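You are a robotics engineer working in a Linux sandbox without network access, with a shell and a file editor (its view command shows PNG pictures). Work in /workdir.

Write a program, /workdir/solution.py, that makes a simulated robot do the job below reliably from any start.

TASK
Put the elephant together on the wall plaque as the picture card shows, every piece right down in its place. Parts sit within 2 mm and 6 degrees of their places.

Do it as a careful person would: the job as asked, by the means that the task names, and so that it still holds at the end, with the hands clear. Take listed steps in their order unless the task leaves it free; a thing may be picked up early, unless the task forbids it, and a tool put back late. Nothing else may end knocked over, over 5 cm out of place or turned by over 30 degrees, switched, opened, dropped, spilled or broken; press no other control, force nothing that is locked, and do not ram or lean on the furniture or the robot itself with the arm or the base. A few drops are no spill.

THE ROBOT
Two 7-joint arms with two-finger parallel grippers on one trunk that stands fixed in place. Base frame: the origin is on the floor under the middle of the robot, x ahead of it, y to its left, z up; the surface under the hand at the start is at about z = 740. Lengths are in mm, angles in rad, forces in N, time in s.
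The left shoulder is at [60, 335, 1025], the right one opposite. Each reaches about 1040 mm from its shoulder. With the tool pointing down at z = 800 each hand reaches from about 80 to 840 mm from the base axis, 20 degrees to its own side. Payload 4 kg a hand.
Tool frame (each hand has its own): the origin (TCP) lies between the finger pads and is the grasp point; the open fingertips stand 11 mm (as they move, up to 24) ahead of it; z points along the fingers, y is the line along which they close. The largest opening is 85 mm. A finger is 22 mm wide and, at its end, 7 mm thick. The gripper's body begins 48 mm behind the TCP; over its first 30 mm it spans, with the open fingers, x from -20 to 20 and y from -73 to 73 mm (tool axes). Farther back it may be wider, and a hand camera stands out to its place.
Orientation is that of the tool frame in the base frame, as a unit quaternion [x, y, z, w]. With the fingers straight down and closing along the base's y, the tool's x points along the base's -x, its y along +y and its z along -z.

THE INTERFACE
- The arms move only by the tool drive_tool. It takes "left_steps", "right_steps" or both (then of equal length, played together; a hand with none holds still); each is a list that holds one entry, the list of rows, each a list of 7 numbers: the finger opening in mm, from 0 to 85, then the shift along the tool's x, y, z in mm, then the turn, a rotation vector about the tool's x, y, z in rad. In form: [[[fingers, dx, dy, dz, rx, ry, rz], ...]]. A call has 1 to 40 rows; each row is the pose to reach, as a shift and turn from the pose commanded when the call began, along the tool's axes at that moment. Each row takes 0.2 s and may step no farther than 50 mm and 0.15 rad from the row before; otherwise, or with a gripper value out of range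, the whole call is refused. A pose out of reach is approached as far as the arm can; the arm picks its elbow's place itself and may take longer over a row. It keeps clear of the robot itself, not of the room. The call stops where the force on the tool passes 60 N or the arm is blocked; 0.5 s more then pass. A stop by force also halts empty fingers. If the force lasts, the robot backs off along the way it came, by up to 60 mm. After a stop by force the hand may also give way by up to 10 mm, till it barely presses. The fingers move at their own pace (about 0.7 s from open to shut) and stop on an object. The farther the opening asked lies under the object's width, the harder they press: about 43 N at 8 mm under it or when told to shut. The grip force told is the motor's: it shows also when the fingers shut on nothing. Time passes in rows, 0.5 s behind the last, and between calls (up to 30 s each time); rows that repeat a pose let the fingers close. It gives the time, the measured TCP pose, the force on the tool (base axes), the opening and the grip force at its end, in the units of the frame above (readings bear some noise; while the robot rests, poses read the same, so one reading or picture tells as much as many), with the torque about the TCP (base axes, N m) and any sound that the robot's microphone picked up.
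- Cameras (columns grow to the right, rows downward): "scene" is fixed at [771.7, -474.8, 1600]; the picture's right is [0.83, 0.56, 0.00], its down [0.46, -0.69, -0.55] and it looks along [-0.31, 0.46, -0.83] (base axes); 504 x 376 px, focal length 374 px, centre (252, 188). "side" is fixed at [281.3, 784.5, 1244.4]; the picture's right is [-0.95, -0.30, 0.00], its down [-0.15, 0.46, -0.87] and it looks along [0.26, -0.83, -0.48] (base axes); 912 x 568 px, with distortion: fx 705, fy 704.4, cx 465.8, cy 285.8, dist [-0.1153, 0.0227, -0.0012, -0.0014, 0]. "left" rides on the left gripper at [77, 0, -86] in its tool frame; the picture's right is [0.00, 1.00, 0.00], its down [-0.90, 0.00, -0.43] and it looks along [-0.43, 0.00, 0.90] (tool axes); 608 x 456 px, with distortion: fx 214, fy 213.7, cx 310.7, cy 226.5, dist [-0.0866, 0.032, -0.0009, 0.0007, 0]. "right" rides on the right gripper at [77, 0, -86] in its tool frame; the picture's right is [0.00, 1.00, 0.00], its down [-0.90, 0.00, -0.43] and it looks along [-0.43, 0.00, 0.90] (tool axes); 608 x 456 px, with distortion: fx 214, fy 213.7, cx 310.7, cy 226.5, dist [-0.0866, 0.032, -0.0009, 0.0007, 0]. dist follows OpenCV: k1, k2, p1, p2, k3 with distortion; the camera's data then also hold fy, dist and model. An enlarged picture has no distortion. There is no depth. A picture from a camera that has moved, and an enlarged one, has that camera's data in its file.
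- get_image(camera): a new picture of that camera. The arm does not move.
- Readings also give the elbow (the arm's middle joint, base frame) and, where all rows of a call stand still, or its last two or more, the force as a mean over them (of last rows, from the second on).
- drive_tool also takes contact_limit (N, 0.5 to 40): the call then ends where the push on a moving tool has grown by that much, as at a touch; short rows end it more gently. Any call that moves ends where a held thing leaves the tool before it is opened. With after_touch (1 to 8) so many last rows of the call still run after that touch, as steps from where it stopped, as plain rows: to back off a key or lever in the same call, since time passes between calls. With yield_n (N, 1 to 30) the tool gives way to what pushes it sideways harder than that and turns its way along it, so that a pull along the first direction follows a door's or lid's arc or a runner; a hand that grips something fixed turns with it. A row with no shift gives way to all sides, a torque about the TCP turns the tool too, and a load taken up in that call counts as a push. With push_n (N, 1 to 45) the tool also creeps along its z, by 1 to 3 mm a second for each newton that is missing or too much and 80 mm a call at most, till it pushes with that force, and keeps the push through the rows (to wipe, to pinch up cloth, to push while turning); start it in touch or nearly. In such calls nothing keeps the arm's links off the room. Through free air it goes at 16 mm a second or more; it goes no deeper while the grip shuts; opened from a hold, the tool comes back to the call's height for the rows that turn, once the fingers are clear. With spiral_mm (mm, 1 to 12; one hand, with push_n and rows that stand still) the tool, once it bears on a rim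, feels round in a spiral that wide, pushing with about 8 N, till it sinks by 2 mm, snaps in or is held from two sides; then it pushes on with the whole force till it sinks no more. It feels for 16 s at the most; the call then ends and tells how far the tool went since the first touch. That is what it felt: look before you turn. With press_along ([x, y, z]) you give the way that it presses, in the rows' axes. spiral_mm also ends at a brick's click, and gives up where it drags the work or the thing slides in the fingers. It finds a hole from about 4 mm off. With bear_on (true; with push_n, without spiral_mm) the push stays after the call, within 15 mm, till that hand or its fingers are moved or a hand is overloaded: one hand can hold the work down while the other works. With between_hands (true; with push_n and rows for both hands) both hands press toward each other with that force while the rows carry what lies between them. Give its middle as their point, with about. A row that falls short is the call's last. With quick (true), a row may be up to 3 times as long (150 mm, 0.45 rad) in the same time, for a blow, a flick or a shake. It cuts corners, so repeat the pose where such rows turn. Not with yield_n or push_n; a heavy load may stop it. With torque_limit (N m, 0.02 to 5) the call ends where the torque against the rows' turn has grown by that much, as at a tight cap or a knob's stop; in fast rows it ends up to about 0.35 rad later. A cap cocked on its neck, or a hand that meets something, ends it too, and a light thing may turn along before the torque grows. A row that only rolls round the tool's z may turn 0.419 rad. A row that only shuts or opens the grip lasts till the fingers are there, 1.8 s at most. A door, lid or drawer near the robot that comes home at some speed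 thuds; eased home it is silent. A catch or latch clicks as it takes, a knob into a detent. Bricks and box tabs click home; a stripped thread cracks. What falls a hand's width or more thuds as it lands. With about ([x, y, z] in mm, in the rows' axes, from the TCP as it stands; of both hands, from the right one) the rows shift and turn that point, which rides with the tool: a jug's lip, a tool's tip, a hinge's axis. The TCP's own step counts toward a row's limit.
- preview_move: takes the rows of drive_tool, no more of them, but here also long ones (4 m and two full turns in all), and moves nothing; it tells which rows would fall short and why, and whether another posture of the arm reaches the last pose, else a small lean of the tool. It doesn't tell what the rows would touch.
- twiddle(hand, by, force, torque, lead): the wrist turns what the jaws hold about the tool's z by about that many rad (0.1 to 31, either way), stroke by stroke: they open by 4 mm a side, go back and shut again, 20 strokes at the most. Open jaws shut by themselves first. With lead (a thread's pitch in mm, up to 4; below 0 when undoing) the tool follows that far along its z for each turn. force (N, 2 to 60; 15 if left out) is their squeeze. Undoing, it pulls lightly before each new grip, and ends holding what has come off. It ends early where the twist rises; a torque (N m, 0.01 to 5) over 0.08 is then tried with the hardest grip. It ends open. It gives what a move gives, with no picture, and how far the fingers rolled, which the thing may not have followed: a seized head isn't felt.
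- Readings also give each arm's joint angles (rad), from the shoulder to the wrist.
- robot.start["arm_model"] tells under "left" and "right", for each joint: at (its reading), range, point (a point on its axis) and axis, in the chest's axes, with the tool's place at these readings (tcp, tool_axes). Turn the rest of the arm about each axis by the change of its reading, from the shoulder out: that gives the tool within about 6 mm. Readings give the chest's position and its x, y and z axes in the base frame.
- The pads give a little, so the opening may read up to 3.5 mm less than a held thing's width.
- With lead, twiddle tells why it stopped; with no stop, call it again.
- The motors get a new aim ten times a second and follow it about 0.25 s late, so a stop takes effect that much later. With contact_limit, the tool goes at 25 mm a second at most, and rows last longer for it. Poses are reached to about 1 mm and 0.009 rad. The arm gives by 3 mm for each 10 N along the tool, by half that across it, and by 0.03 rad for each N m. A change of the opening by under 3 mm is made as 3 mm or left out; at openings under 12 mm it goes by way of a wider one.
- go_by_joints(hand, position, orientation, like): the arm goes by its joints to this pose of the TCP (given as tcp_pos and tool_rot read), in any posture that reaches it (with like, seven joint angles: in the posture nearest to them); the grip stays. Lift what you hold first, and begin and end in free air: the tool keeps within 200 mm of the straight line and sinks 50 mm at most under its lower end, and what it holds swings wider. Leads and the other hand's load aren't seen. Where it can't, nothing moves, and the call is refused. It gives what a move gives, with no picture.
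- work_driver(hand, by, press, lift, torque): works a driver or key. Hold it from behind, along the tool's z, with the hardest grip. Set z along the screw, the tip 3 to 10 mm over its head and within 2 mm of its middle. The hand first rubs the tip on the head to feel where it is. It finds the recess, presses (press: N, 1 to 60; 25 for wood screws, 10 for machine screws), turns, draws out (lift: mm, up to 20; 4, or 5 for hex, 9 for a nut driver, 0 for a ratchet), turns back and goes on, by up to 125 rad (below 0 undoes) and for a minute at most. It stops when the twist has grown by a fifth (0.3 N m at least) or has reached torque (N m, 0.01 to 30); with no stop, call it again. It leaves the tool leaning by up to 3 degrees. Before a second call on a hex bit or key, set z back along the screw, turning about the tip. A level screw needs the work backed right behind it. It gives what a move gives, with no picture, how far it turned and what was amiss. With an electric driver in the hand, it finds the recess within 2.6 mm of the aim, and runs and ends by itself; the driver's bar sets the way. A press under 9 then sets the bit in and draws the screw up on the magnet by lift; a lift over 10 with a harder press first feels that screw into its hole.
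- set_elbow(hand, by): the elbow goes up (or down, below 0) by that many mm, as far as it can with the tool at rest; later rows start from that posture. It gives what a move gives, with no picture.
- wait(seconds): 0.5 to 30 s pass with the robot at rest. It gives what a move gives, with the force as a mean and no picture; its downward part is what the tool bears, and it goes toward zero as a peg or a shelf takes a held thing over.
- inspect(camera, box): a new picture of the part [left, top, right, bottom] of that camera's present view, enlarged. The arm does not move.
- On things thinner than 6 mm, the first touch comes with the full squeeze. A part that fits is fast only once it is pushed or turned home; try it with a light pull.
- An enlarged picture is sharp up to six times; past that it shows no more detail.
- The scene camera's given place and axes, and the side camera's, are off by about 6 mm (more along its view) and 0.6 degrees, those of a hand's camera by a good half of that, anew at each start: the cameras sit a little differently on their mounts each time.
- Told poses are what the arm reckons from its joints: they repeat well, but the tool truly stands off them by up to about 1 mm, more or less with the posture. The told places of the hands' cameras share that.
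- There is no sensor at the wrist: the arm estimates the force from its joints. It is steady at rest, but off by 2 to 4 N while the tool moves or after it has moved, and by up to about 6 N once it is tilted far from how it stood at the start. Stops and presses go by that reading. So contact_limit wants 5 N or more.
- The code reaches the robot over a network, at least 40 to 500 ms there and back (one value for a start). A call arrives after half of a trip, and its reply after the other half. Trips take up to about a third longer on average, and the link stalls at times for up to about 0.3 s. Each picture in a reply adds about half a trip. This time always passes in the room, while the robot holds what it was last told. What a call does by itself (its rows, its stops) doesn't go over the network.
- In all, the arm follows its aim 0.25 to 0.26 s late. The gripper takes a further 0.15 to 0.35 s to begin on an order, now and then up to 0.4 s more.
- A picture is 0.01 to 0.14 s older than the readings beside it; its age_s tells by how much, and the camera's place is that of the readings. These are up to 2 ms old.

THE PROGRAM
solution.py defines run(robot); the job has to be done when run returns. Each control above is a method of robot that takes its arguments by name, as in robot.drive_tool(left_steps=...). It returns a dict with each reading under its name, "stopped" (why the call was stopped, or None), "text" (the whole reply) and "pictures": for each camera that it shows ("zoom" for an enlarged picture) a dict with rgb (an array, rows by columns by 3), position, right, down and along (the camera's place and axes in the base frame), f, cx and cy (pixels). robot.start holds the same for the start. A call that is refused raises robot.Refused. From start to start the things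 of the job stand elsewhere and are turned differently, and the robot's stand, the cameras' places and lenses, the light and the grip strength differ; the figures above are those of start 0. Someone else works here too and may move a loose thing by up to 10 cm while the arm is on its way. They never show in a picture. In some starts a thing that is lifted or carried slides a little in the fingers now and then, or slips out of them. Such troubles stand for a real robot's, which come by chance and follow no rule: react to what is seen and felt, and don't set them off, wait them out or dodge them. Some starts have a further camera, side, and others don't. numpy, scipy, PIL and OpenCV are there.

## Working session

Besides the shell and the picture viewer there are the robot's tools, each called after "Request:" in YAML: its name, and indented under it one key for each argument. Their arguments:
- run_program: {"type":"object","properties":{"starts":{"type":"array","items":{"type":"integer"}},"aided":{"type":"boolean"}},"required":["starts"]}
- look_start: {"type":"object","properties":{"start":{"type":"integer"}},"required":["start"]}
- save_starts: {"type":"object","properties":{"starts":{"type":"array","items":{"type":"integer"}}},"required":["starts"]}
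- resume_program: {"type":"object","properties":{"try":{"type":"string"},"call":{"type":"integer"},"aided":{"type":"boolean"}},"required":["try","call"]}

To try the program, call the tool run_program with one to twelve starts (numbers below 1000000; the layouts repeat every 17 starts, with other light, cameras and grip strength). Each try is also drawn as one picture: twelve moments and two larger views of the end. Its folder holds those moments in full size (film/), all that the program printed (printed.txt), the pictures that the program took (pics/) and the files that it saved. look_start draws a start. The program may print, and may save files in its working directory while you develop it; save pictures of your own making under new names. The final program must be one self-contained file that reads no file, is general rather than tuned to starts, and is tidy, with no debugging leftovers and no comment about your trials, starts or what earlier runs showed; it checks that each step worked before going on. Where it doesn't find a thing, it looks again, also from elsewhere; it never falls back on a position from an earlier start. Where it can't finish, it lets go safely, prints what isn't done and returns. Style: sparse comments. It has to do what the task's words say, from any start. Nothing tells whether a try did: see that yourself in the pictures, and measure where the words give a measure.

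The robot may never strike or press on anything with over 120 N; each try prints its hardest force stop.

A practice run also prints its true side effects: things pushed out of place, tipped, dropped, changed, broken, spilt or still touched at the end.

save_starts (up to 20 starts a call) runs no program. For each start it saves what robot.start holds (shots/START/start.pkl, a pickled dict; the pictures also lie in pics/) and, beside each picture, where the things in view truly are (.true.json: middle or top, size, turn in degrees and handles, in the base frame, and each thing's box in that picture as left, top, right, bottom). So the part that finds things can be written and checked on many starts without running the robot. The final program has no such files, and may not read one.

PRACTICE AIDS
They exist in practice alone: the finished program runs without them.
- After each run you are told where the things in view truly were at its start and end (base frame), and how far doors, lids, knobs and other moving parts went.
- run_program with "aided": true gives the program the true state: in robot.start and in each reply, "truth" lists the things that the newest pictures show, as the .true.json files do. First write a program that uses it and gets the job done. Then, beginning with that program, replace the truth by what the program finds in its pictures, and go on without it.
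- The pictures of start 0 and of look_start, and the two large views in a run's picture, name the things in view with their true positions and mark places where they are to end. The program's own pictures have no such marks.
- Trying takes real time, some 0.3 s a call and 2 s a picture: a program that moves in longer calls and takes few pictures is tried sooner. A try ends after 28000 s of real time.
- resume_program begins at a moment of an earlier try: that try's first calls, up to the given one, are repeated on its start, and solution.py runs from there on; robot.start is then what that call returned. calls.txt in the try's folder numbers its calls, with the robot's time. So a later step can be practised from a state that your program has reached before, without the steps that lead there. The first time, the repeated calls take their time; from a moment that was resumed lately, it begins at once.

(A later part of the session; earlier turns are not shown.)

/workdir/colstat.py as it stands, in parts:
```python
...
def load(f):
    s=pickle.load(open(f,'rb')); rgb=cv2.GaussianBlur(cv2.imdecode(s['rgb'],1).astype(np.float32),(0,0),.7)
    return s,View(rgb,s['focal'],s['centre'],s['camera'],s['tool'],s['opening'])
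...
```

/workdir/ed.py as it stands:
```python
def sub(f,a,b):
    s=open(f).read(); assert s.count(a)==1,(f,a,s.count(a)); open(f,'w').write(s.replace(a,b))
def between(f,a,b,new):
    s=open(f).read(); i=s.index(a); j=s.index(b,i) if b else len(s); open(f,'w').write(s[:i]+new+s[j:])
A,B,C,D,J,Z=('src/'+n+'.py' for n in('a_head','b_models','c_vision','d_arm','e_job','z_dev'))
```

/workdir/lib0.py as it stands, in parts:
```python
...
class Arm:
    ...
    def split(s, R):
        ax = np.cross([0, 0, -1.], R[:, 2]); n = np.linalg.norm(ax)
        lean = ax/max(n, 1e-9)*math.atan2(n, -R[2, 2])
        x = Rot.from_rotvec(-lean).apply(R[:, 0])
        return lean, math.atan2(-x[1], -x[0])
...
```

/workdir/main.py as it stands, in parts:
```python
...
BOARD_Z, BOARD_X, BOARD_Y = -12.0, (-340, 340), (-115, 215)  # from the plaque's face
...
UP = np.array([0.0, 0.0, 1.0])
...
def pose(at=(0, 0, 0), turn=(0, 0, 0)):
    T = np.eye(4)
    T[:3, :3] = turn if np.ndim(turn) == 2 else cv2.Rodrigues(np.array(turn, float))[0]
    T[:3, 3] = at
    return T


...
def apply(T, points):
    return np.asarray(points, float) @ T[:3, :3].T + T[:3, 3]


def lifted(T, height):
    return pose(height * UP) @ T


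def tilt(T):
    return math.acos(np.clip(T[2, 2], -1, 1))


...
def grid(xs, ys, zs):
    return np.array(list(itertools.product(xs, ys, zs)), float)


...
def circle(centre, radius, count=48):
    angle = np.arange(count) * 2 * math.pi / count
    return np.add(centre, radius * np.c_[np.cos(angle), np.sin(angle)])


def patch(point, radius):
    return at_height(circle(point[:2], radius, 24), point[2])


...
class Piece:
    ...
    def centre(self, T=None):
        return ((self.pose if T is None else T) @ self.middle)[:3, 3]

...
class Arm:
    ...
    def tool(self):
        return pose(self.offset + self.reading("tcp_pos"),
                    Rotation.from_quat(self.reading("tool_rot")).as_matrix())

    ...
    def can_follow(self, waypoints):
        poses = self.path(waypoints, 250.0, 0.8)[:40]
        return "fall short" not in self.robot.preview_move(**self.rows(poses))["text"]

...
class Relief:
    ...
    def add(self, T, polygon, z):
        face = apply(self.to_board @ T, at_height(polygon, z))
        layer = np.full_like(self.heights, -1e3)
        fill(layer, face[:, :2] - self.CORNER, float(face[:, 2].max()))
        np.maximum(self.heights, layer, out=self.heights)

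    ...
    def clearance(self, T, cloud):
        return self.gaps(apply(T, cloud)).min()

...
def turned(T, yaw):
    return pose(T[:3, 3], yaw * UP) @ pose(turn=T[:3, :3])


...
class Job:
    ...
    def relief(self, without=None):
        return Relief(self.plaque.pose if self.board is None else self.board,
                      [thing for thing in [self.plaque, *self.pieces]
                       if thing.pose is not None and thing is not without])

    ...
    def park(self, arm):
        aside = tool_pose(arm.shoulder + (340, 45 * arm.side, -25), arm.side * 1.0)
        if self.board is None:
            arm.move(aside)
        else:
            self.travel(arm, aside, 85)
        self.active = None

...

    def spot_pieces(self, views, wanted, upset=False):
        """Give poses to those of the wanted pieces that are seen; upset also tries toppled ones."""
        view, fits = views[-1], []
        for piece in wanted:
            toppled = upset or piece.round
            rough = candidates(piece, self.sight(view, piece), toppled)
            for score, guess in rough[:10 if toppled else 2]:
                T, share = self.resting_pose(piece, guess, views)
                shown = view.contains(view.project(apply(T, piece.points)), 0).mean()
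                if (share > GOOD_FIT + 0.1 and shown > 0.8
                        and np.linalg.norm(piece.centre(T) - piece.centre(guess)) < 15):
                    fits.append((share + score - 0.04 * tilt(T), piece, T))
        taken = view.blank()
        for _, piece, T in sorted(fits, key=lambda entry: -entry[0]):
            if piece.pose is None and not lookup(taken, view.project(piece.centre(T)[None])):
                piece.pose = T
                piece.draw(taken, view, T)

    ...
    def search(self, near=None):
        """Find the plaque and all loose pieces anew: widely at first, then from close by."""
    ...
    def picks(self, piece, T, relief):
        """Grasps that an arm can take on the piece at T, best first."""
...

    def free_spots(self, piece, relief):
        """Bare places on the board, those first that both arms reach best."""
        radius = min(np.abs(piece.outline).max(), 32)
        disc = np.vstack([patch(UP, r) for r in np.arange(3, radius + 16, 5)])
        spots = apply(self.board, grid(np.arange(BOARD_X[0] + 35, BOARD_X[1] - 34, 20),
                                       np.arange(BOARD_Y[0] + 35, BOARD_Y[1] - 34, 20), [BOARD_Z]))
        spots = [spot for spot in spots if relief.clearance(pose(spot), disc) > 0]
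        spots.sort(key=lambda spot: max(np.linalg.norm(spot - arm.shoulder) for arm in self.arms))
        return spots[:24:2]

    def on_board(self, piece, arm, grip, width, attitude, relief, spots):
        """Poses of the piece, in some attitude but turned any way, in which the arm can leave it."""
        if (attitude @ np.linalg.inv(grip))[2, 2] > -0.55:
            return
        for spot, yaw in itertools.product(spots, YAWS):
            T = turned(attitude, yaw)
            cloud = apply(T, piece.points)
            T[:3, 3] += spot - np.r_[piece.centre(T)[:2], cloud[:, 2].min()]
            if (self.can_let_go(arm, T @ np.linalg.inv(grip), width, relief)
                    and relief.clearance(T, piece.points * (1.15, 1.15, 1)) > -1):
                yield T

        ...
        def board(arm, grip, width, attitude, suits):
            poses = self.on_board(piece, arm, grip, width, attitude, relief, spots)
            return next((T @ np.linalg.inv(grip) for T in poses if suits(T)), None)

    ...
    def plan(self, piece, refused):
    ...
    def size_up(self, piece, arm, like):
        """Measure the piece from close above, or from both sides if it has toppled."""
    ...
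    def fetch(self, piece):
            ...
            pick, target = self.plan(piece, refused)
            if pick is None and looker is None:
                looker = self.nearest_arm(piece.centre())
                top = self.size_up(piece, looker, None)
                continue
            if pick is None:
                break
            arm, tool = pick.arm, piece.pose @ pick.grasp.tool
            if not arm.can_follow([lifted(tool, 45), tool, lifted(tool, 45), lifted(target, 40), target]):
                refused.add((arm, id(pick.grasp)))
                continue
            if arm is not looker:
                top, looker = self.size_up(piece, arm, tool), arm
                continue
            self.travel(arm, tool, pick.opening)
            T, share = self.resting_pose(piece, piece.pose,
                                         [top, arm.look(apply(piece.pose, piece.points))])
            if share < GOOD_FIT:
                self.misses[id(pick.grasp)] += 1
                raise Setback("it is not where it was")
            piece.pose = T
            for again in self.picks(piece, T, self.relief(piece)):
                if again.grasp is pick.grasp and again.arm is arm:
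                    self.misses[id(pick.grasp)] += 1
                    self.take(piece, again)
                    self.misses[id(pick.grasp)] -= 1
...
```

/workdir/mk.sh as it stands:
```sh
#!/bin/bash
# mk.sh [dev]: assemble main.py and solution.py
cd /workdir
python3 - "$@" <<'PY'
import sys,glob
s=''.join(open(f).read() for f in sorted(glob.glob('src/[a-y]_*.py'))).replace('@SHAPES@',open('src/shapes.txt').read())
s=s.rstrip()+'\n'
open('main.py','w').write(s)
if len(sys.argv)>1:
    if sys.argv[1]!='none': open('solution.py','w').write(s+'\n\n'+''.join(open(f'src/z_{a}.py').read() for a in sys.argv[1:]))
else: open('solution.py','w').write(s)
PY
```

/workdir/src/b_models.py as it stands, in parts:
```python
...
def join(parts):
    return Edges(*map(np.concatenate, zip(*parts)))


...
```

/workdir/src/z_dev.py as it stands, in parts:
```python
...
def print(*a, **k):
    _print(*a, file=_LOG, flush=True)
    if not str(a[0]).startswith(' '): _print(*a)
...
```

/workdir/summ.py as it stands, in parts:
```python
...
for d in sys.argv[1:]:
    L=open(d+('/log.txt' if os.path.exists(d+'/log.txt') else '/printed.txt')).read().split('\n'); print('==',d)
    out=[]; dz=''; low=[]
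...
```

```bash
cd /workdir && cat > brief.py <<'EOF'
import sys,re
# brief.py dir pattern [before] [nth...]: condensed lines ahead of the nth line matching pattern
d,pat=sys.argv[1:3]; n=int(sys.argv[3]) if len(sys.argv)>3 else 14; which=[int(a) for a in sys.argv[4:]] or [0]
out=[]; pend=None
for l in open(d+'/log.txt').read().split('\n'):
    if l.startswith('   fit'): pend=re.sub(r' d \[.*','',l); continue
    if l.startswith('   cand') or (l.startswith(' spot_pieces') and '[' not in l): pend=None if l.startswith(' spot') else pend; continue
    if pend and not l.startswith(' spot'): out.append(pend)
    pend=None
    if l.startswith('  c') and re.search(r'move<(travel|rise)',l) and 'stopped' not in l: continue
    if l.startswith('   pic'): continue
    if l.startswith(' spot'): l=' spot '+'; '.join(x for x in l[13:].split('; ') if '[' in x)
    l=l.replace('every row is in reach','ok').replace(' hand would fall short:','').replace('(1 is at the shoulder)','')
    if not out or out[-1]!=l: out.append(l)
idx=[i for i,l in enumerate(out) if re.search(pat,l)]
for w in which:
    if w<len(idx): print('\n'.join(l[:175] for l in out[max(0,idx[w]-n):idx[w]+1])); print('-----')
EOF
python3 brief.py runs/012_start11 "^body" 12; python3 brief.py runs/012_start8 "^front leg" 14; python3 brief.py runs/012_start8 "^mirror" 12;  python3 brief.py runs/012_start12 "^hind leg" 12
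```

```text
 plan body left cost 3.7 gcost 2.5 w 58.2 open 80 pitch 9 target [606.  27. 783.] cpu 0.1
   preview left row 7, 8, 9 (row 7: the arm would meet the other arm; short by 96.0 mm and 3.91 rad; no clear posture reaches the last pose from here; it does with the tool tu
 plan body left cost 3.8 gcost 2.5 w 58.2 open 80 pitch 0 target [606.  30. 785.] cpu 0.0
   preview left row 7, 8, 9 (row 7: the arm would meet the other arm; short by 119.0 mm and 4.922 rad; no clear posture reaches the last pose from here)
 plan body left cost 3.8 gcost 2.5 w 58.5 open 80 pitch 9 target [606.   3. 783.] cpu 0.1
   preview left row 4, 5, 6 (row 4: the arm would meet the other arm; short by 126.0 mm and 0.489 rad; no clear posture reaches the last pose from here)
 plan body left cost 3.8 gcost 2.5 w 58.5 open 80 pitch 0 target [606.   6. 785.] cpu 0.1
   preview left row 4, 5, 6 (row 4: the arm would meet the other arm; short by 124.0 mm and 0.489 rad; no clear posture reaches the last pose from here)
 plan body left cost 3.8 gcost 2.5 w 58.2 open 80 pitch 9 target [606.  27. 783.] cpu 0.0
   preview left row 4, 5, 6 (row 4: the arm would meet the other arm; short by 128.0 mm and 0.524 rad; no clear posture reaches the last pose from here)
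 plan body left cost 3.8 gcost 2.5 w 58.2 open 80 pitch 0 target [606.  30. 785.] cpu 0.0
   preview left row 4, 5, 6 (row 4: the arm would meet the other arm; short by 127.0 mm and 0.524 rad; no clear posture reaches the last pose from here)
body: there is no way to take it; looking again
-----
   fit389 track_plaque plaque pics [65] share 1.00 -> [589.8  40.2 759.9] yaw -89.9 tilt 0.1
   fit393 seat_in body pics [65, 66] share 0.98 -> [604.7  17.2 754.2] yaw -90.1 tilt 0.0
 seat_in body seated True rel [ 0.47  0.27 -0.  ] [-0.03  0.01 -0.22] cpu 0.2
 plan front leg left cost 11.8 gcost 8 w 48.1 open 70 pitch 40 target [ 501. -146.  774.] cpu 0.3
   preview left row 7 (row 7: the arm would meet the other arm; short by 16.0 mm and 0.052 rad; another posture of the arm reaches the last pose)
 plan front leg left cost 11.8 gcost 8 w 48.1 open 70 pitch 40 target [ 501. -146.  774.] cpu 0.3
   preview left row 9 (row 9: the arm would meet the other arm; short by 16.0 mm and 0.052 rad; another posture of the arm reaches the last pose)
 plan front leg left cost 12.8 gcost 9 w 48.1 open 70 pitch 40 target [ 500. -147.  777.] cpu 0.2
   preview left row 7 (row 7: the arm would meet the other arm; short by 22.0 mm and 0.07 rad; another posture of the arm reaches the last pose)
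 plan front leg left cost 12.8 gcost 9 w 48.1 open 70 pitch 40 target [ 500. -147.  777.] cpu 0.3
   preview left row 9 (row 9: the arm would meet the other arm; short by 22.0 mm and 0.07 rad; another posture of the arm reaches the last pose)
 plan front leg none cpu 0.7
 spot front leg: [653.5 319.7 760.5] yaw -10.0 tilt 90.0 cpu 5.2
 plan front leg none cpu 0.6
front leg: there is no way to take it; looking again
-----
  c445 t721.9 right lower<insert n6 [7.0] at [611.5  15.1 793. ] miss [0.2 0.3 2.8] [ 0.  -0.1  0.2] w3.7 j7 -0.4 o43/51.6 F[-1.8, -2.2, 4.1]
  c446 t723.7 right set_fingers<let_go n3  at [611.5  15.3 793. ] miss [0.  0.2 0. ] [-0. -0.  0.] w3.7 j7 -0.4 o58/58.3 F[-0.2, -1.2, -0.6]
   fit1185 track_plaque plaque pics [130] share 0.91 -> [590.   40.1 759.9] yaw -90.0 tilt 0.1
   fit1189 seat_in saddle cloth pics [130, 131] share 1.00 -> [610.6  15.2 771.1] yaw -90.3 tilt 0.1
 seat_in saddle cloth seated True rel [ 0.    0.58 -0.  ] [-0.04 -0.13 -0.3 ] cpu 0.1
 plan mirror boss none cpu 0.4
 spot mirror boss: [ 460.5 -147.1  749.8] yaw -94.8 tilt 90.0 cpu 2.5
 plan mirror boss left cost 9.5 gcost 6 w 20.0 open 42 pitch 40 target [512. -99. 776.] cpu 0.1
   preview left row 2, 3, 4, 5, 6, 7, 8, 9 (row 2: the arm would meet the other arm; short by 14.0 mm and 0.052 rad; another posture of the arm reaches the last pose)
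 plan mirror boss left cost 10.5 gcost 7 w 20.0 open 42 pitch 40 target [512. -97. 779.] cpu 0.4
   preview left row 2, 3, 4, 5, 6, 7, 8, 9 (row 2: the arm would meet the other arm; short by 15.0 mm and 0.07 rad; another posture of the arm reaches the last pose)
 plan mirror boss none cpu 3.4
mirror boss: there is no way to take it; looking again
-----
  c338 t751.6 left lower<insert n9 [10.0] at [600.3  -0.8 795.3] miss [ 1.3 -0.8 -1. ] [ 0.1  0.2 -0.1] w3.7 j7 -0.5 o15/24.0 F[-1.2, 0.9, 1.2]
  c339 t753.2 left move<insert n4  at [600.    0.3 796. ] miss [ 1.   0.3 -0.3] [ 0.1  0.3 -0.2] w3.7 j7 -0.5 o15/24.0 F[-1.8, -0.1, 0.6]
   fit1306 track_plaque plaque pics [100] share 0.95 -> [639.7 -11.  760.6] yaw -90.1 tilt 0.1
   fit1307 see_grip front leg pics [101] share 0.92 -> [601.1   0.2 764.2] yaw -89.8 tilt 0.3
  c342 t756.1 left lower<insert n5 [7.0] at [599.5   0.  786.4] miss [0.6 0.  3.2] [ 0.1  0.1 -0.2] w3.7 j7 -0.5 o15/24.0 F[-2.5, 2.1, 6.3]
  c343 t758.1 left set_fingers<let_go n3  at [599.5   0.  786.5] miss [0.  0.  0.1] [ 0. -0. -0.] w3.7 j7 -0.5 o30/29.7 F[-0.9, 0.5, 0.1]
   fit1308 track_plaque plaque pics [102] share 0.99 -> [640.  -11.1 760.5] yaw -90.1 tilt 0.1
   fit1312 seat_in front leg pics [102, 103] share 0.94 -> [600.1  -0.2 754.4] yaw -89.7 tilt 0.1
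 seat_in front leg seated True rel [ 0.12  0.08 -0.  ] [0.01 0.13 0.37] cpu 0.1
 plan hind leg none cpu 0.2
 spot hind leg: [ 642.1 -197.6  765.3] yaw 142.4 tilt 180.0 cpu 3.9
 plan hind leg none cpu 0.2
hind leg: there is no way to take it; looking again
-----
```

```bash
cd /workdir && cat > /tmp/e4.py <<'EOF'
exec(open('ed.py').read())
sub(J,'''            if not arm.can_follow([lifted(tool, 45), tool, lifted(tool, 45), lifted(target, 40), target]):
                refused.add((arm, id(pick.grasp)))
                continue
            if arm is not looker:
                top, looker = self.size_up(piece, arm, tool), arm
                continue
''','''            if arm is not looker:
                top, looker = self.size_up(piece, arm, tool), arm
                continue
            if not arm.can_follow([lifted(tool, 45), tool, lifted(tool, 45), lifted(target, 40), target]):
                refused.add((arm, id(pick.grasp)))
                continue
''')
sub(J,"relief.clearance(T, piece.points * (1.15, 1.15, 1)) > -1","relief.clearance(T, piece.points) > -0.5")
between(J,'    def free_spots(','    def on_board(','''    def free_spots(self, piece, relief):
        """For each arm some bare places on the board, on its side but near the middle."""
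        radius = min(np.abs(piece.outline).max(), 32)
        disc = np.vstack([patch(UP, r) for r in np.arange(3, radius + 16, 5)])
        spots = apply(self.board, grid(np.arange(BOARD_X[0] + 35, BOARD_X[1] - 34, 20),
                                       np.arange(BOARD_Y[0] + 35, BOARD_Y[1] - 34, 20), [BOARD_Z]))
        spots = [spot for spot in spots if relief.clearance(pose(spot), disc) > 0]
        return {arm: sorted(spots, key=lambda spot: math.dist(spot[:2], (520, 150 * arm.side)))[:30:3]
                for arm in self.arms}

''')
sub(J,"attitude, relief, spots)\n            return","attitude, relief, spots[arm])\n            return")
sub(J,"(340, 45 * arm.side, -25)","(320, 105 * arm.side, -15)")
EOF
python3 /tmp/e4.py; ./mk.sh dev drop; cat > tplan.py <<'EOF'
import sys,pickle,time
exec(open('main.py').read())
np.set_printoptions(suppress=True,precision=1,linewidth=200)
class R: start=pickle.load(open('shots/12/start.pkl','rb'))
s=pickle.load(open(sys.argv[1] if len(sys.argv)>1 else 'runs/012_start12/view015.pkl','rb'))
job=Job(R); job.board=s['board']; job.plaque.pose=s['plaque']
for p in job.pieces: p.pose,p.seated=s['pieces'][p.name]
rng=np.random.default_rng(0)
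def sides(p):
    h=(p.outline@circle((0,0),1,90).T).max(0)
    from scipy.ndimage import minimum_filter1d
    return circle((0,0),1,90)[h==minimum_filter1d(h,7,mode='wrap')]
for p in job.pieces:
    keep=p.pose; res={}
    for kind in ('side','over'):
        n=0; t=time.process_time(); ks=[]
        for k in range(8):
            if kind=='side':
                d=np.r_[sides(p)[rng.integers(len(sides(p)))],0] if not p.round else np.array([0,1.,0]); A=pose(turn=np.array([UP,np.cross(UP,d),-d]))
            else: A=pose(turn=(math.pi,0,0))
            T=turned(A,rng.uniform(0,6.3)); at=np.r_[keep[:2,3],job.board[2,3]+BOARD_Z]
            T[:3,3]+=at-np.r_[p.centre(T)[:2],apply(T,p.points)[:,2].min()]
            p.pose=T; pick,target=job.plan(p,set())
            if pick is None: ks.append(f'none{len(job.picks(p,T,job.relief(p)))}')
            else: ks.append(f"{'F' if abs(pick.grasp.tool[2,1])>.9 else 'P'}{round(math.degrees(tilt(target@np.linalg.inv(pick.grasp.tool))))}")
        print(p.name,kind,*ks,f'{(time.process_time()-t)/8:.1f}s')
    p.pose=keep
EOF
python3 tplan.py
```

```text
tail side F43 F43 F43 F43 F43 F43 F43 F43 0.0s
tail over P90 P90 P90 P90 P90 P90 P90 P90 0.0s
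trunk side F43 F43 F43 F43 F43 F43 F43 F43 0.0s
trunk over P90 P90 P90 P90 P90 P90 P90 P90 0.0s
head side F43 F43 F43 F43 F43 F43 F43 F43 0.0s
head over P90 P90 P90 P90 P90 P90 P90 P90 0.0s
body side F43 F43 F43 F43 F43 F43 F43 F43 0.0s
body over P90 P90 P90 none0 P90 P90 P90 P90 0.0s
front leg side F43 F43 F43 F43 F43 F43 F43 F43 0.0s
front leg over P90 P90 P90 P90 P90 P90 P90 P90 0.0s
hind leg side F43 F43 F43 F43 F43 F43 F43 F43 0.0s
hind leg over P90 P90 P90 P90 P90 P90 P90 P90 0.0s
ear side F43 none1 F43 F43 F43 F43 F43 F43 0.0s
ear over P90 P90 P90 P90 P90 P90 P90 P90 0.0s
saddle cloth side F43 F43 F43 F43 F43 F43 F43 F43 0.0s
saddle cloth over P90 P90 P90 P90 P90 P90 P90 P90 0.0s
mirror boss side F43 F43 P0 F43 F43 P0 F43 F43 0.0s
mirror boss over P90 P90 P90 P90 P90 P90 P90 P90 0.0s
```

```bash
cd /workdir && python3 brief.py runs/012_start15 "^tail: it is not" 7 0 1; python3 brief.py runs/012_start12 "^tail: it is not" 6 0 1;  python3 brief.py runs/012_start10 "^mirror boss: it is not" 6 0 1;  python3 brief.py runs/012_start9 "^hind leg: it is not" 6 0; grep -h "^   pic" runs/012_start15/log.txt | wc -l
```

```text
  c134 t260.8 left set_fingers<free_hand n3  at [645.7 -51.3 824.5] miss [ 0.   0.3 -0.3] [-0.   0.1  0. ] w0.9 j7 2.2 o12/11.7 F[-0.1, 0.1, 1.2] hardest press of base, trunk 
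 spot hind leg: [ 633.7 -139.1  748.3] yaw -16.9 tilt 0.0
 spot body: [585.8 254.3 748.3] yaw -70.7 tilt 10.2; front leg: [660.7 372.8 747.6] yaw -159.1 tilt 0.0; ear: [831.4 335.3 748.4] yaw 101.0 tilt 0.0
 spot trunk: [ 599.8 -217.4  746.7] yaw -115.7 tilt 0.0; head: [ 535.3 -171.   747.4] yaw -140.5 tilt 0.0; saddle cloth: [ 684.9 -235.9  740.4] yaw -55.2 tilt 0.0
 spot tail: [638.9 -42.7 773. ] yaw 145.1 tilt 112.0
 spot mirror boss: [ 792.6 -272.2  747.4] yaw -0.0 tilt 0.0 cpu 0.9
 plan tail none cpu 0.0
tail: it is not where it was; looking again
-----
tail: it is not where it was; looking again
 spot hind leg: [ 632.7 -138.7  748.1] yaw -17.0 tilt 0.0
 spot body: [585.5 254.4 747.8] yaw -70.0 tilt 0.0; front leg: [660.7 372.8 748. ] yaw -159.1 tilt 0.0; ear: [831.4 335.2 748.6] yaw 101.0 tilt 0.0
 spot trunk: [ 599.3 -217.7  745.9] yaw -115.8 tilt 0.0; head: [ 535.4 -171.3  747.4] yaw -139.6 tilt 0.0; saddle cloth: [ 684.8 -236.1  740.5] yaw -55.4 tilt 0.0
 spot tail: [637.5 -39.9 777.6] yaw 145.4 tilt 109.3
 spot mirror boss: [ 792.7 -272.5  746.2] yaw -0.0 tilt 0.0 cpu 0.8
 plan tail none cpu 0.4
tail: it is not where it was; looking again
-----
 plan tail left cost 7.4 gcost 4 w 13.8 open 28 pitch 17 target [ 650. -100.  788.] cpu 0.0
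   preview ok
   fit387 resting_pose tail pics [33] share 0.96 -> [659.4 127.6 760.6] yaw 164.5 tilt 90.0
 plan tail left cost 3.6 gcost 2 w 17.0 open 39 pitch 90 target [601. 174. 779.] cpu 0.0
   preview ok
   fit392 resting_pose tail pics [33, 34] share 0.46 -> [659.6 127.4 760.1] yaw 164.7 tilt 90.0
tail: it is not where it was; looking again
-----
 spot ear: [797.  201.7 748.1] yaw 160.2 tilt 0.0
 spot body: [551.6 244.1 749.8] yaw 167.0 tilt 3.9; front leg: [651.7 326.6 745.4] yaw 163.3 tilt 7.0
 spot trunk: [ 592.6 -291.2  744.2] yaw -64.8 tilt 0.0; head: [ 541.8 -190.3  748.5] yaw -37.8 tilt 0.0; saddle cloth: [ 728.2 -336.2  743.3] yaw -3.3 tilt 0.0; mirror boss: [
 spot tail: [664.  146.5 751.8] yaw 166.0 tilt 90.0
 spot hind leg: [670.3 151.  787.2] yaw -48.0 tilt 73.5 cpu 3.4
 plan tail none cpu 0.0
tail: it is not where it was; looking again
-----
  c323 t478.9 right lower<insert n6 [7.0] at [611.9  16.4 794.3] miss [0.2 0.6 3. ] [ 0.3  0.2 -0.3] w3.7 j7 -0.8 o43/51.6 F[0.0, -1.1, 4.4]
  c324 t480.9 right set_fingers<let_go n3  at [611.9  16.3 794.4] miss [ 0.  -0.1  0.1] [ 0.1 -0.1  0. ] w3.7 j7 -0.8 o58/58.0 F[0.9, -0.5, -0.1]
   fit506 track_plaque plaque pics [103] share 0.90 -> [590.4  40.6 759.7] yaw -89.9 tilt 0.2
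   fit510 seat_in saddle cloth pics [103, 104] share 0.99 -> [610.5  16.5 770.8] yaw -89.6 tilt 0.1
 seat_in saddle cloth seated True rel [-0.6   0.42 -0.  ] [ 0.03 -0.19  0.34] cpu 0.1
 plan mirror boss none cpu 0.0
mirror boss: it is not where it was; looking again
-----
 seat_in saddle cloth seated True rel [-0.6   0.42 -0.  ] [ 0.03 -0.19  0.34] cpu 0.1
 plan mirror boss none cpu 0.0
mirror boss: it is not where it was; looking again
 spot mirror boss: [ 828.5 -264.9  765. ] yaw 0.7 tilt 86.9 cpu 0.9
 spot ear: [703.9 270.3 749. ] yaw -119.8 tilt 0.0 cpu 0.5
 plan mirror boss none cpu 0.1
mirror boss: it is not where it was; looking again
-----
 plan hind leg right cost 7.7 gcost 3.5 w 49.9 open 72 pitch 9 target [551. -20. 784.] cpu 0.0
   preview right row 9, 10 (row 9: the arm would meet the other arm; short by 9.0 mm and 3.246 rad; no clear posture reaches the last pose from here; it does with the tool tur
 plan hind leg right cost 7.7 gcost 3.5 w 49.9 open 72 pitch 9 target [551. -20. 784.] cpu 0.0
   preview right row 5, 6, 7, 8, 12 (row 5: joint 7 at its end ; short by 15.0 mm and 0.89 rad; no clear posture reaches the last pose from here; it does with the too
 plan hind leg left cost 9.8 gcost 8 w 49.9 open 72 pitch 40 target [ 566. -121.  774.] cpu 0.0
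   preview ok
hind leg: it is not where it was; looking again
-----
176
```

```bash
cd /workdir; ls; wc -l src/*; cat mk.sh; cat src/a_head.py src/b_models.py
```

```text
b2.py
b3.py
b4.py
b5.py
b6.py
b7.py
brief.py
build1.py
build2.py
build3.py
build4.py
cal0.py
cal1.pkl
cal1.py
cal2.pkl
cal2.py
cal3.pkl
cal3.py
chk1.py
chk2.py
col.py
colstat.pkl
colstat.py
data.pkl
ed.py
exp1.py
exp2.py
exp3.py
exp4.py
eye.py
grips.py
lib0.py
main.py
mk.sh
models1.pkl
ov.py
paint.pkl
pics
reg.pkl
runs
sheet.py
shots
solution.py
src
src_bak1
start0
summ.py
t1.py
t2.py
t3.py
tplan.py
v
  144 src/a_head.py
  188 src/b_models.py
  233 src/c_vision.py
  186 src/d_arm.py
  674 src/e_job.py
   76 src/shapes.txt
   89 src/z_dev.py
   37 src/z_drop.py
   32 src/z_exp.py
 1659 total
#!/bin/bash
# mk.sh [dev]: assemble main.py and solution.py
cd /workdir
python3 - "$@" <<'PY'
import sys,glob
s=''.join(open(f).read() for f in sorted(glob.glob('src/[a-y]_*.py'))).replace('@SHAPES@',open('src/shapes.txt').read())
s=s.rstrip()+'\n'
open('main.py','w').write(s)
if len(sys.argv)>1:
    if sys.argv[1]!='none': open('solution.py','w').write(s+'\n\n'+''.join(open(f'src/z_{a}.py').read() for a in sys.argv[1:]))
else: open('solution.py','w').write(s)
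PY
"""Put the elephant together on the wall plaque.

The hand cameras fit the known shapes of the plaque and the pieces to the pictures. Each piece
is gripped so that the fingers are free where it lies and where it goes, measured again in the
hand, lowered by touch and checked after it is let go. A piece that cannot go straight to its
place is first set down on the board. Poses are 4 x 4 matrices; lengths are in mm.
"""
import contextlib
import itertools
import math
from collections import Counter, namedtuple

import cv2
import numpy as np
from scipy.ndimage import gaussian_filter1d
from scipy.optimize import least_squares
from scipy.spatial.transform import Rotation

# Outlines and paint of the finished elephant: x,y from the middle of the plaque's face.
@SHAPES@
TABLE_Z = 740.0
PLAQUE_SIZE = np.array([250.0, 180.0])
BOARD_Z, BOARD_X, BOARD_Y = -12.0, (-340, 340), (-115, 215)  # from the plaque's face
BOARD_THICKNESS = 8.0
CARD_FOOT, CARD_SLOPE = 228.0, 1.73
RIM_WIDTH, CHAMFER, PEG_HEIGHT = 2.2, 1.0, 10.5
CARRY_HEIGHT = 33.0
LEAN = 0.82
SETTLING_ROWS = 3

CAMERA_AT = np.array([77.0, 0.0, -86.3])
CAMERA_AXES = np.array([[0, 1, 0], [-0.9026, 0, -0.4305], [-0.4305, 0, 0.9026]]).T
WRIST_LENGTH, WRIST_REACH = 309.5, 720.0
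GOOD_FIT = 0.6
ATTEMPTS, ROUNDS = 10, 3
UP = np.array([0.0, 0.0, 1.0])
RECTANGLE = np.array([(-1, -1), (1, -1), (1, 1), (-1, 1)]) / 2


# ---------------------------------------------------------------- geometry

def pose(at=(0, 0, 0), turn=(0, 0, 0)):
    T = np.eye(4)
    T[:3, :3] = turn if np.ndim(turn) == 2 else cv2.Rodrigues(np.array(turn, float))[0]
    T[:3, 3] = at
    return T


def twist(T):
    return np.r_[T[:3, 3], Rotation.from_matrix(T[:3, :3]).as_rotvec()]


def apply(T, points):
    return np.asarray(points, float) @ T[:3, :3].T + T[:3, 3]


def lifted(T, height):
    return pose(height * UP) @ T


def tilt(T):
    return math.acos(np.clip(T[2, 2], -1, 1))


def unit(v):
    return v / np.maximum(np.linalg.norm(v, axis=-1, keepdims=True), 1e-9)


def at_height(xy, z):
    return np.column_stack([xy, np.broadcast_to(z, len(xy))])


def grid(xs, ys, zs):
    return np.array(list(itertools.product(xs, ys, zs)), float)


def points(name):
    return np.array([pair.split(",") for pair in SHAPES[name].split()], float)


def circle(centre, radius, count=48):
    angle = np.arange(count) * 2 * math.pi / count
    return np.add(centre, radius * np.c_[np.cos(angle), np.sin(angle)])


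def patch(point, radius):
    return at_height(circle(point[:2], radius, 24), point[2])


def ring(polygon, spacing=1.0):
    """Evenly spaced points round a polygon, with their outward normals."""
    closed = np.vstack([polygon, polygon[:1]])
    run = np.r_[0, np.cumsum(np.linalg.norm(np.diff(closed, axis=0), axis=1))]
    steps = np.linspace(0, run[-1], max(8, round(run[-1] / spacing)), endpoint=False)
    xy = np.c_[np.interp(steps, run, closed[:, 0]), np.interp(steps, run, closed[:, 1])]
    along = unit(np.roll(xy, -1, 0) - np.roll(xy, 1, 0))
    return xy, np.c_[along[:, 1], -along[:, 0]]


def depth_in(polygon, xy):
    contour = polygon.astype(np.float32)
    return np.array([cv2.pointPolygonTest(contour, (float(x), float(y)), True) for x, y in xy])


def fill(canvas, pixels, value=1):
    corners = np.round(np.clip(pixels, -2e4, 2e4) * 8).astype(np.int32)
    cv2.fillPoly(canvas, [corners], value, shift=3)


def lookup(canvas, pixels):
    column, row = np.round(pixels).astype(int).T
    return canvas[row.clip(0, canvas.shape[0] - 1), column.clip(0, canvas.shape[1] - 1)]


def tool_pose(at, yaw, lean=(0, 0, 0)):
    return pose(at, lean) @ pose(turn=yaw * UP) @ np.diag([-1.0, 1.0, -1.0, 1.0])


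def yaw_and_lean(T):
    lean = unit(np.array([T[1, 2], -T[0, 2], 0])) * (math.pi - tilt(T))
    x = pose(turn=-lean)[:3, :3] @ T[:3, 0]
    return math.atan2(-x[1], -x[0]), lean


def fingertip(opening):
    """How far the fingertips stand ahead of the TCP; the linkage swings them."""
    return math.sqrt(57.5 ** 2 - (opening / 2 - 5.5) ** 2) - 33


FINGER = np.vstack([grid(np.linspace(-half, half, 5), np.linspace(0.5, thick, 3), [-back])
                    for back, half, thick in ((0, 11, 7), (7, 11, 11), (18, 11, 15), (38, 16, 24))])
HAND = np.vstack([grid((-20, 0, 20), np.linspace(-73, 73, 9), [-48]),
                  at_height(circle((0, 0), 48, 12), -85), at_height(circle((0, 0), 50, 12), -250),
                  grid((55, 77, 100), (-24, 0, 24), (-72, -110)), grid([95], (-45, 45), [-185])])


def finger_points(opening, side):
    return (FINGER + [0, opening / 2, fingertip(opening)]) * [1, side, 1]


def gripper_points(opening):
    return np.vstack([finger_points(opening, 1), finger_points(opening, -1), HAND])


# ---------------------------------------------------------------- the things

# Points on boundaries of a thing's own colour: place, direction along and out, and the width of
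# the mark that they belong to.
Edges = namedtuple("Edges", "at along out size")
Grasp = namedtuple("Grasp", "cost tool width")


def flat_edges(xy, normals, z, size):
    out = at_height(normals, 0)
    return Edges(at_height(xy, z), np.cross(UP, out), out, np.full(len(xy), float(size)))


def join(parts):
    return Edges(*map(np.concatenate, zip(*parts)))


def select(edges, keep):
    return Edges(*(field[keep] for field in edges))


class Piece:
    """A painted prism. Its frame is in the middle of its underside, with the plaque's axes.

    pinches are (x, y, closing direction in degrees, cost). The piece rests at z = floor and is
    guided by its recess, pegs or socket over the last `entry` mm.
    """

    def __init__(self, name, pinches, outline=None, colour="orange", height=17.0, floor=-6.0,
                 entry=6.0, base=None, paint=(), pegs=()):
        outline = points(name) if outline is None else outline
        moments = cv2.moments(outline.astype(np.float32))
        centre = np.array([moments["m10"], moments["m01"]]) / moments["m00"]
        self.name, self.colour, self.height = name, colour, height
        self.entry, self.base = entry, base
        self.home = pose((*centre, floor))
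        self.area = moments["m00"]
        self.outline, self.normals = ring(outline - centre)
        self.round = np.ptp(np.linalg.norm(self.outline, axis=1)) < 0.5
        self.paint = [(kind, mark - centre) for kind, mark in paint]
        self.pegs = [circle(peg - centre, 2.5, 8) for peg in pegs]
        self.points = np.vstack([at_height(self.outline[::3], z) for z in (0, height)])
        self.middle = pose(UP * height / 2)
        self.bare = np.ones(len(self.outline), bool)
        self.marks = []
        for kind, mark in self.paint:
            self.bare &= depth_in(mark, self.outline) < -1.6
            xy, normals = ring(mark)
            inner = depth_in(self.outline, xy) > 1.6
            if kind != "hole":
                size = min(cv2.minAreaRect(mark.astype(np.float32))[1])
                self.marks.append(flat_edges(xy[inner], -normals[inner], height, size))
        self.grasps = [grasp for pinch in pinches for grasp in self.grasps_at(*pinch)]
        self.grasps += self.face_grasps()
        self.pose, self.seated = None, False

    def centre(self, T=None):
        return ((self.pose if T is None else T) @ self.middle)[:3, 3]

    def attitudes(self, upset):
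        """Turns in which the piece may lie, each with the height of its middle over the support."""
        def angles(count):
            return np.arange(count) * 2 * math.pi / count

        leans = [(0, 0, 0)]
        if upset:
            leans += [(math.pi, 0, 0)] + [
                (lean * math.cos(way), lean * math.sin(way), 0)
                for lean in (0.35, 0.7, 1.15, math.pi / 2) for way in angles(1 if self.round else 12)]
        for lean in leans:
            turn = pose(turn=lean)
            height = -apply(turn, self.points - self.middle[:3, 3])[:, 2].min()
            for yaw in angles(1 if self.round and abs(turn[2, 2]) > 0.99 else 24 if upset else 60):
                yield pose(turn=yaw * UP) @ turn, height

    def edges(self, eye):
        """Silhouette and paint edges as seen from a point in the piece's frame."""
        h, c, out = self.height, CHAMFER, at_height(self.normals, 0)
        corners = np.array([(-c, h), (0, h - c), (0, c), (-c, 0)])
        faces = unit(np.array([(0, 1), (1, 1), (1, 0), (1, -1), (0, -1.0)]))
        seen_from = at_height(((eye[:2] - self.outline) * self.normals).sum(1)[:, None], eye[2])
        facing = seen_from @ faces.T > (corners[[0, 0, 1, 2, 3]] * faces).sum(1)
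        parts = list(self.marks) if eye[2] > h + 0.3 * np.linalg.norm(eye[:2]) else []
        for k, (inset, z) in enumerate(corners):
            rim = flat_edges(self.outline + inset * self.normals, self.normals, z, np.inf)
            across, upward = faces[k] + faces[k + 1]
            rim = rim._replace(out=unit(across * out + upward * UP))
            parts.append(select(rim, (facing[:, k] != facing[:, k + 1]) & (self.bare | (k > 1))))
        for i in np.flatnonzero(facing[:, 2] != np.roll(facing[:, 2], 1)):
            line = grid(self.outline[i, :1], self.outline[i, 1:], np.arange(2.5, h - 2, 1.5))
            parts.append(Edges(line, 0 * line + UP, 0 * line + out[i], np.full(len(line), np.inf)))
        return join(parts)

    def draw(self, canvas, view, T):
        eye = apply(np.linalg.inv(T), view.eye)
        low, high = (view.project(apply(T, at_height(self.outline, z))) for z in (0, self.height))
        facing = ((eye[:2] - self.outline) * self.normals).sum(1) > 0
        cuts = np.flatnonzero(facing != np.roll(facing, 1))
        for first, last in zip(cuts, np.roll(cuts, -1)):
            wall = np.arange(first, first + (last - first) % len(low) + 1) % len(low)
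            fill(canvas, np.vstack([low[wall], high[wall[::-1]]]))
        fill(canvas, low)
        fill(canvas, high)

    def grasps_at(self, x, y, direction, cost):
        """Tool poses that close on the outline near a point; the steep ones can turn it over."""
        middle = pose((x - self.home[0, 3], y - self.home[1, 3], 0),
                      math.radians(direction - 90) * UP)
        along, across = ((self.outline - middle[:2, 3]) @ middle[:2, :2]).T
        across = across[np.abs(along) <= 11]
        middle, width = middle @ pose((0, (across.min() + across.max()) / 2, 0)), np.ptp(across)
        free = self.entry + 2 if self.height > self.entry else 2
        # Pitch, height of the fingertips' middle, how far they reach past the point, and cost.
        ways = [(0, free, 0, 0), (0, self.height - 5.5, 0, 1.5), (0.15, free + 1.1, 0, 1.5),
                (0.3, free + 2.8, 0, 3), (0.7, 10, 0, 6), (0.7, 11, -3, 7),
                (math.pi / 2, self.height / 2, 4, 6), (math.pi - 0.7, self.height - 10, 0, 6)]
        for (size, z, past, extra), yaw in itertools.product(ways, (0, math.pi)):
            for pitch in {size, -size}:
                tips = middle @ tool_pose(z * UP, yaw) @ pose(turn=(0, pitch, 0))
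                yield Grasp(cost + extra, tips @ pose((past - fingertip(width - 1)) * UP), width)

    def face_grasps(self):
        """Tool poses that close on the two faces, for a piece that lies on its side."""
        for down, side in itertools.product(at_height(circle((0, 0), 1, 24), 0), (UP, -UP)):
            axes = pose(self.middle[:3, 3], np.transpose([np.cross(side, down), side, down]))
            along, _, depth = (at_height(self.outline, 0) @ axes[:3, :3]).T
            first = depth[np.abs(along) < 6].min()
            tips = max(first + 7, min(first + 14, depth.max() - 12))
            yield Grasp(9 if self.round else 2, axes @ pose((tips - fingertip(self.height)) * UP),
                        self.height)


def elephant():
    """The pieces in the order in which they go on; the slim ones need room for the fingers."""
    def dots(centres, radius, kind="mark"):
        return [(kind, circle(centre, radius, 24)) for centre in centres]

    def leg(side, pinches):
        return Piece(side + " leg", pinches, paint=[("yellow", points(side + " band")),
                                                    *dots(points(side + " toes"), 2.8)])

    tail = Piece("tail", [(91, 4, 17, 0), (93, -6, 10, 0.5), (85, 16, 30, 1), (94, -14, 7, 2)],
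                 paint=[("mark", points("tuft"))])
    trunk = Piece("trunk", [(-102, 37, -10, 0), (-101, 44, -2, 1)])
    head = Piece("head", [(-49.3, 29, angle, 0) for angle in range(2, 180, 20)],
                 pegs=points("head pegs"), paint=[("yellow", points("cap")), ("mark", points("eye")),
                                                  *dots(points("cap dots"), 1.2)])
    body = Piece("body", [(23, 16, 90, 0), (34, 16, 90, 1), (10, 16, 91, 1)],
                 pegs=points("body pegs"))
    front = leg("front", [(-11, -40, -1, 0), (-11, -46, -1, 1), (-11, -39, 88, 2)])
    hind = leg("hind", [(65, -44, 20, 0), (67, -50, 19, 1), (63, -38, 100, 2)])
    on_pegs = dict(height=10.0, floor=11.0, entry=PEG_HEIGHT)
    ear = Piece("ear", [(-33.5, 28, 7, 0), (-33.5, 23, 2, 1), (-35, 25, 93, 3)], colour="red",
                paint=dots(points("ear dots"), 0.9) + dots(points("head pegs"), 2.9, "hole"),
                base=head, **on_pegs)
    socket = (25.0, 13.0)
    cloth = Piece("saddle cloth", [(25, 21, 0, 0), (25, 13, 0, 1), (25, 29, 0, 1), (25, 19, 90, 3)],
                  paint=dots(circle(socket, 13.5, 18), 1.24) + dots([socket], 10.4, "hole")
                  + dots(points("body pegs"), 2.9, "hole"), colour="yellow", base=body, **on_pegs)
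    boss = Piece("mirror boss", [(*socket, angle, 0) for angle in range(0, 180, 15)],
                 outline=circle(socket, 10), colour="green", height=19.0, floor=11.0, entry=10.0,
                 base=cloth, paint=dots([socket], 7.1, "hole"))
    return [tail, trunk, head, body, front, hind, ear, cloth, boss]


class Plaque:
    """The plaque's face, known by its border, the rims of its recesses and two rows of dots."""
    name, colour = "plaque", "teal"
    outline, height, pegs, round = RECTANGLE * PLAQUE_SIZE, 0.0, (), False

    def __init__(self, pieces):
        recesses = [(p.outline + p.home[:2, 3] + RIM_WIDTH * p.normals, p.normals)
                    for p in pieces if p.base is None]
        not_teal = [rim for rim, _ in recesses] + [points("painted legs")]
        parts = [flat_edges(*ring(RECTANGLE * (PLAQUE_SIZE - 0.3), 4.0), 0, np.inf)]
        for rim, normals in recesses:
            keep = np.all([depth_in(other, rim + 2 * normals) < 0 for other in not_teal], 0)
            parts.append(flat_edges(rim[keep][::2], -normals[keep][::2], 0, np.inf))
        for centre in itertools.product(np.linspace(-113, 113, 29), (-78, 78)):
            xy, normals = ring(circle(centre, 1.75), 1.5)
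            parts.append(flat_edges(xy, -normals, 0, 3.5))
        self.all_edges = join(parts)
        self.pose = None

    def edges(self, eye):
        return self.all_edges
```

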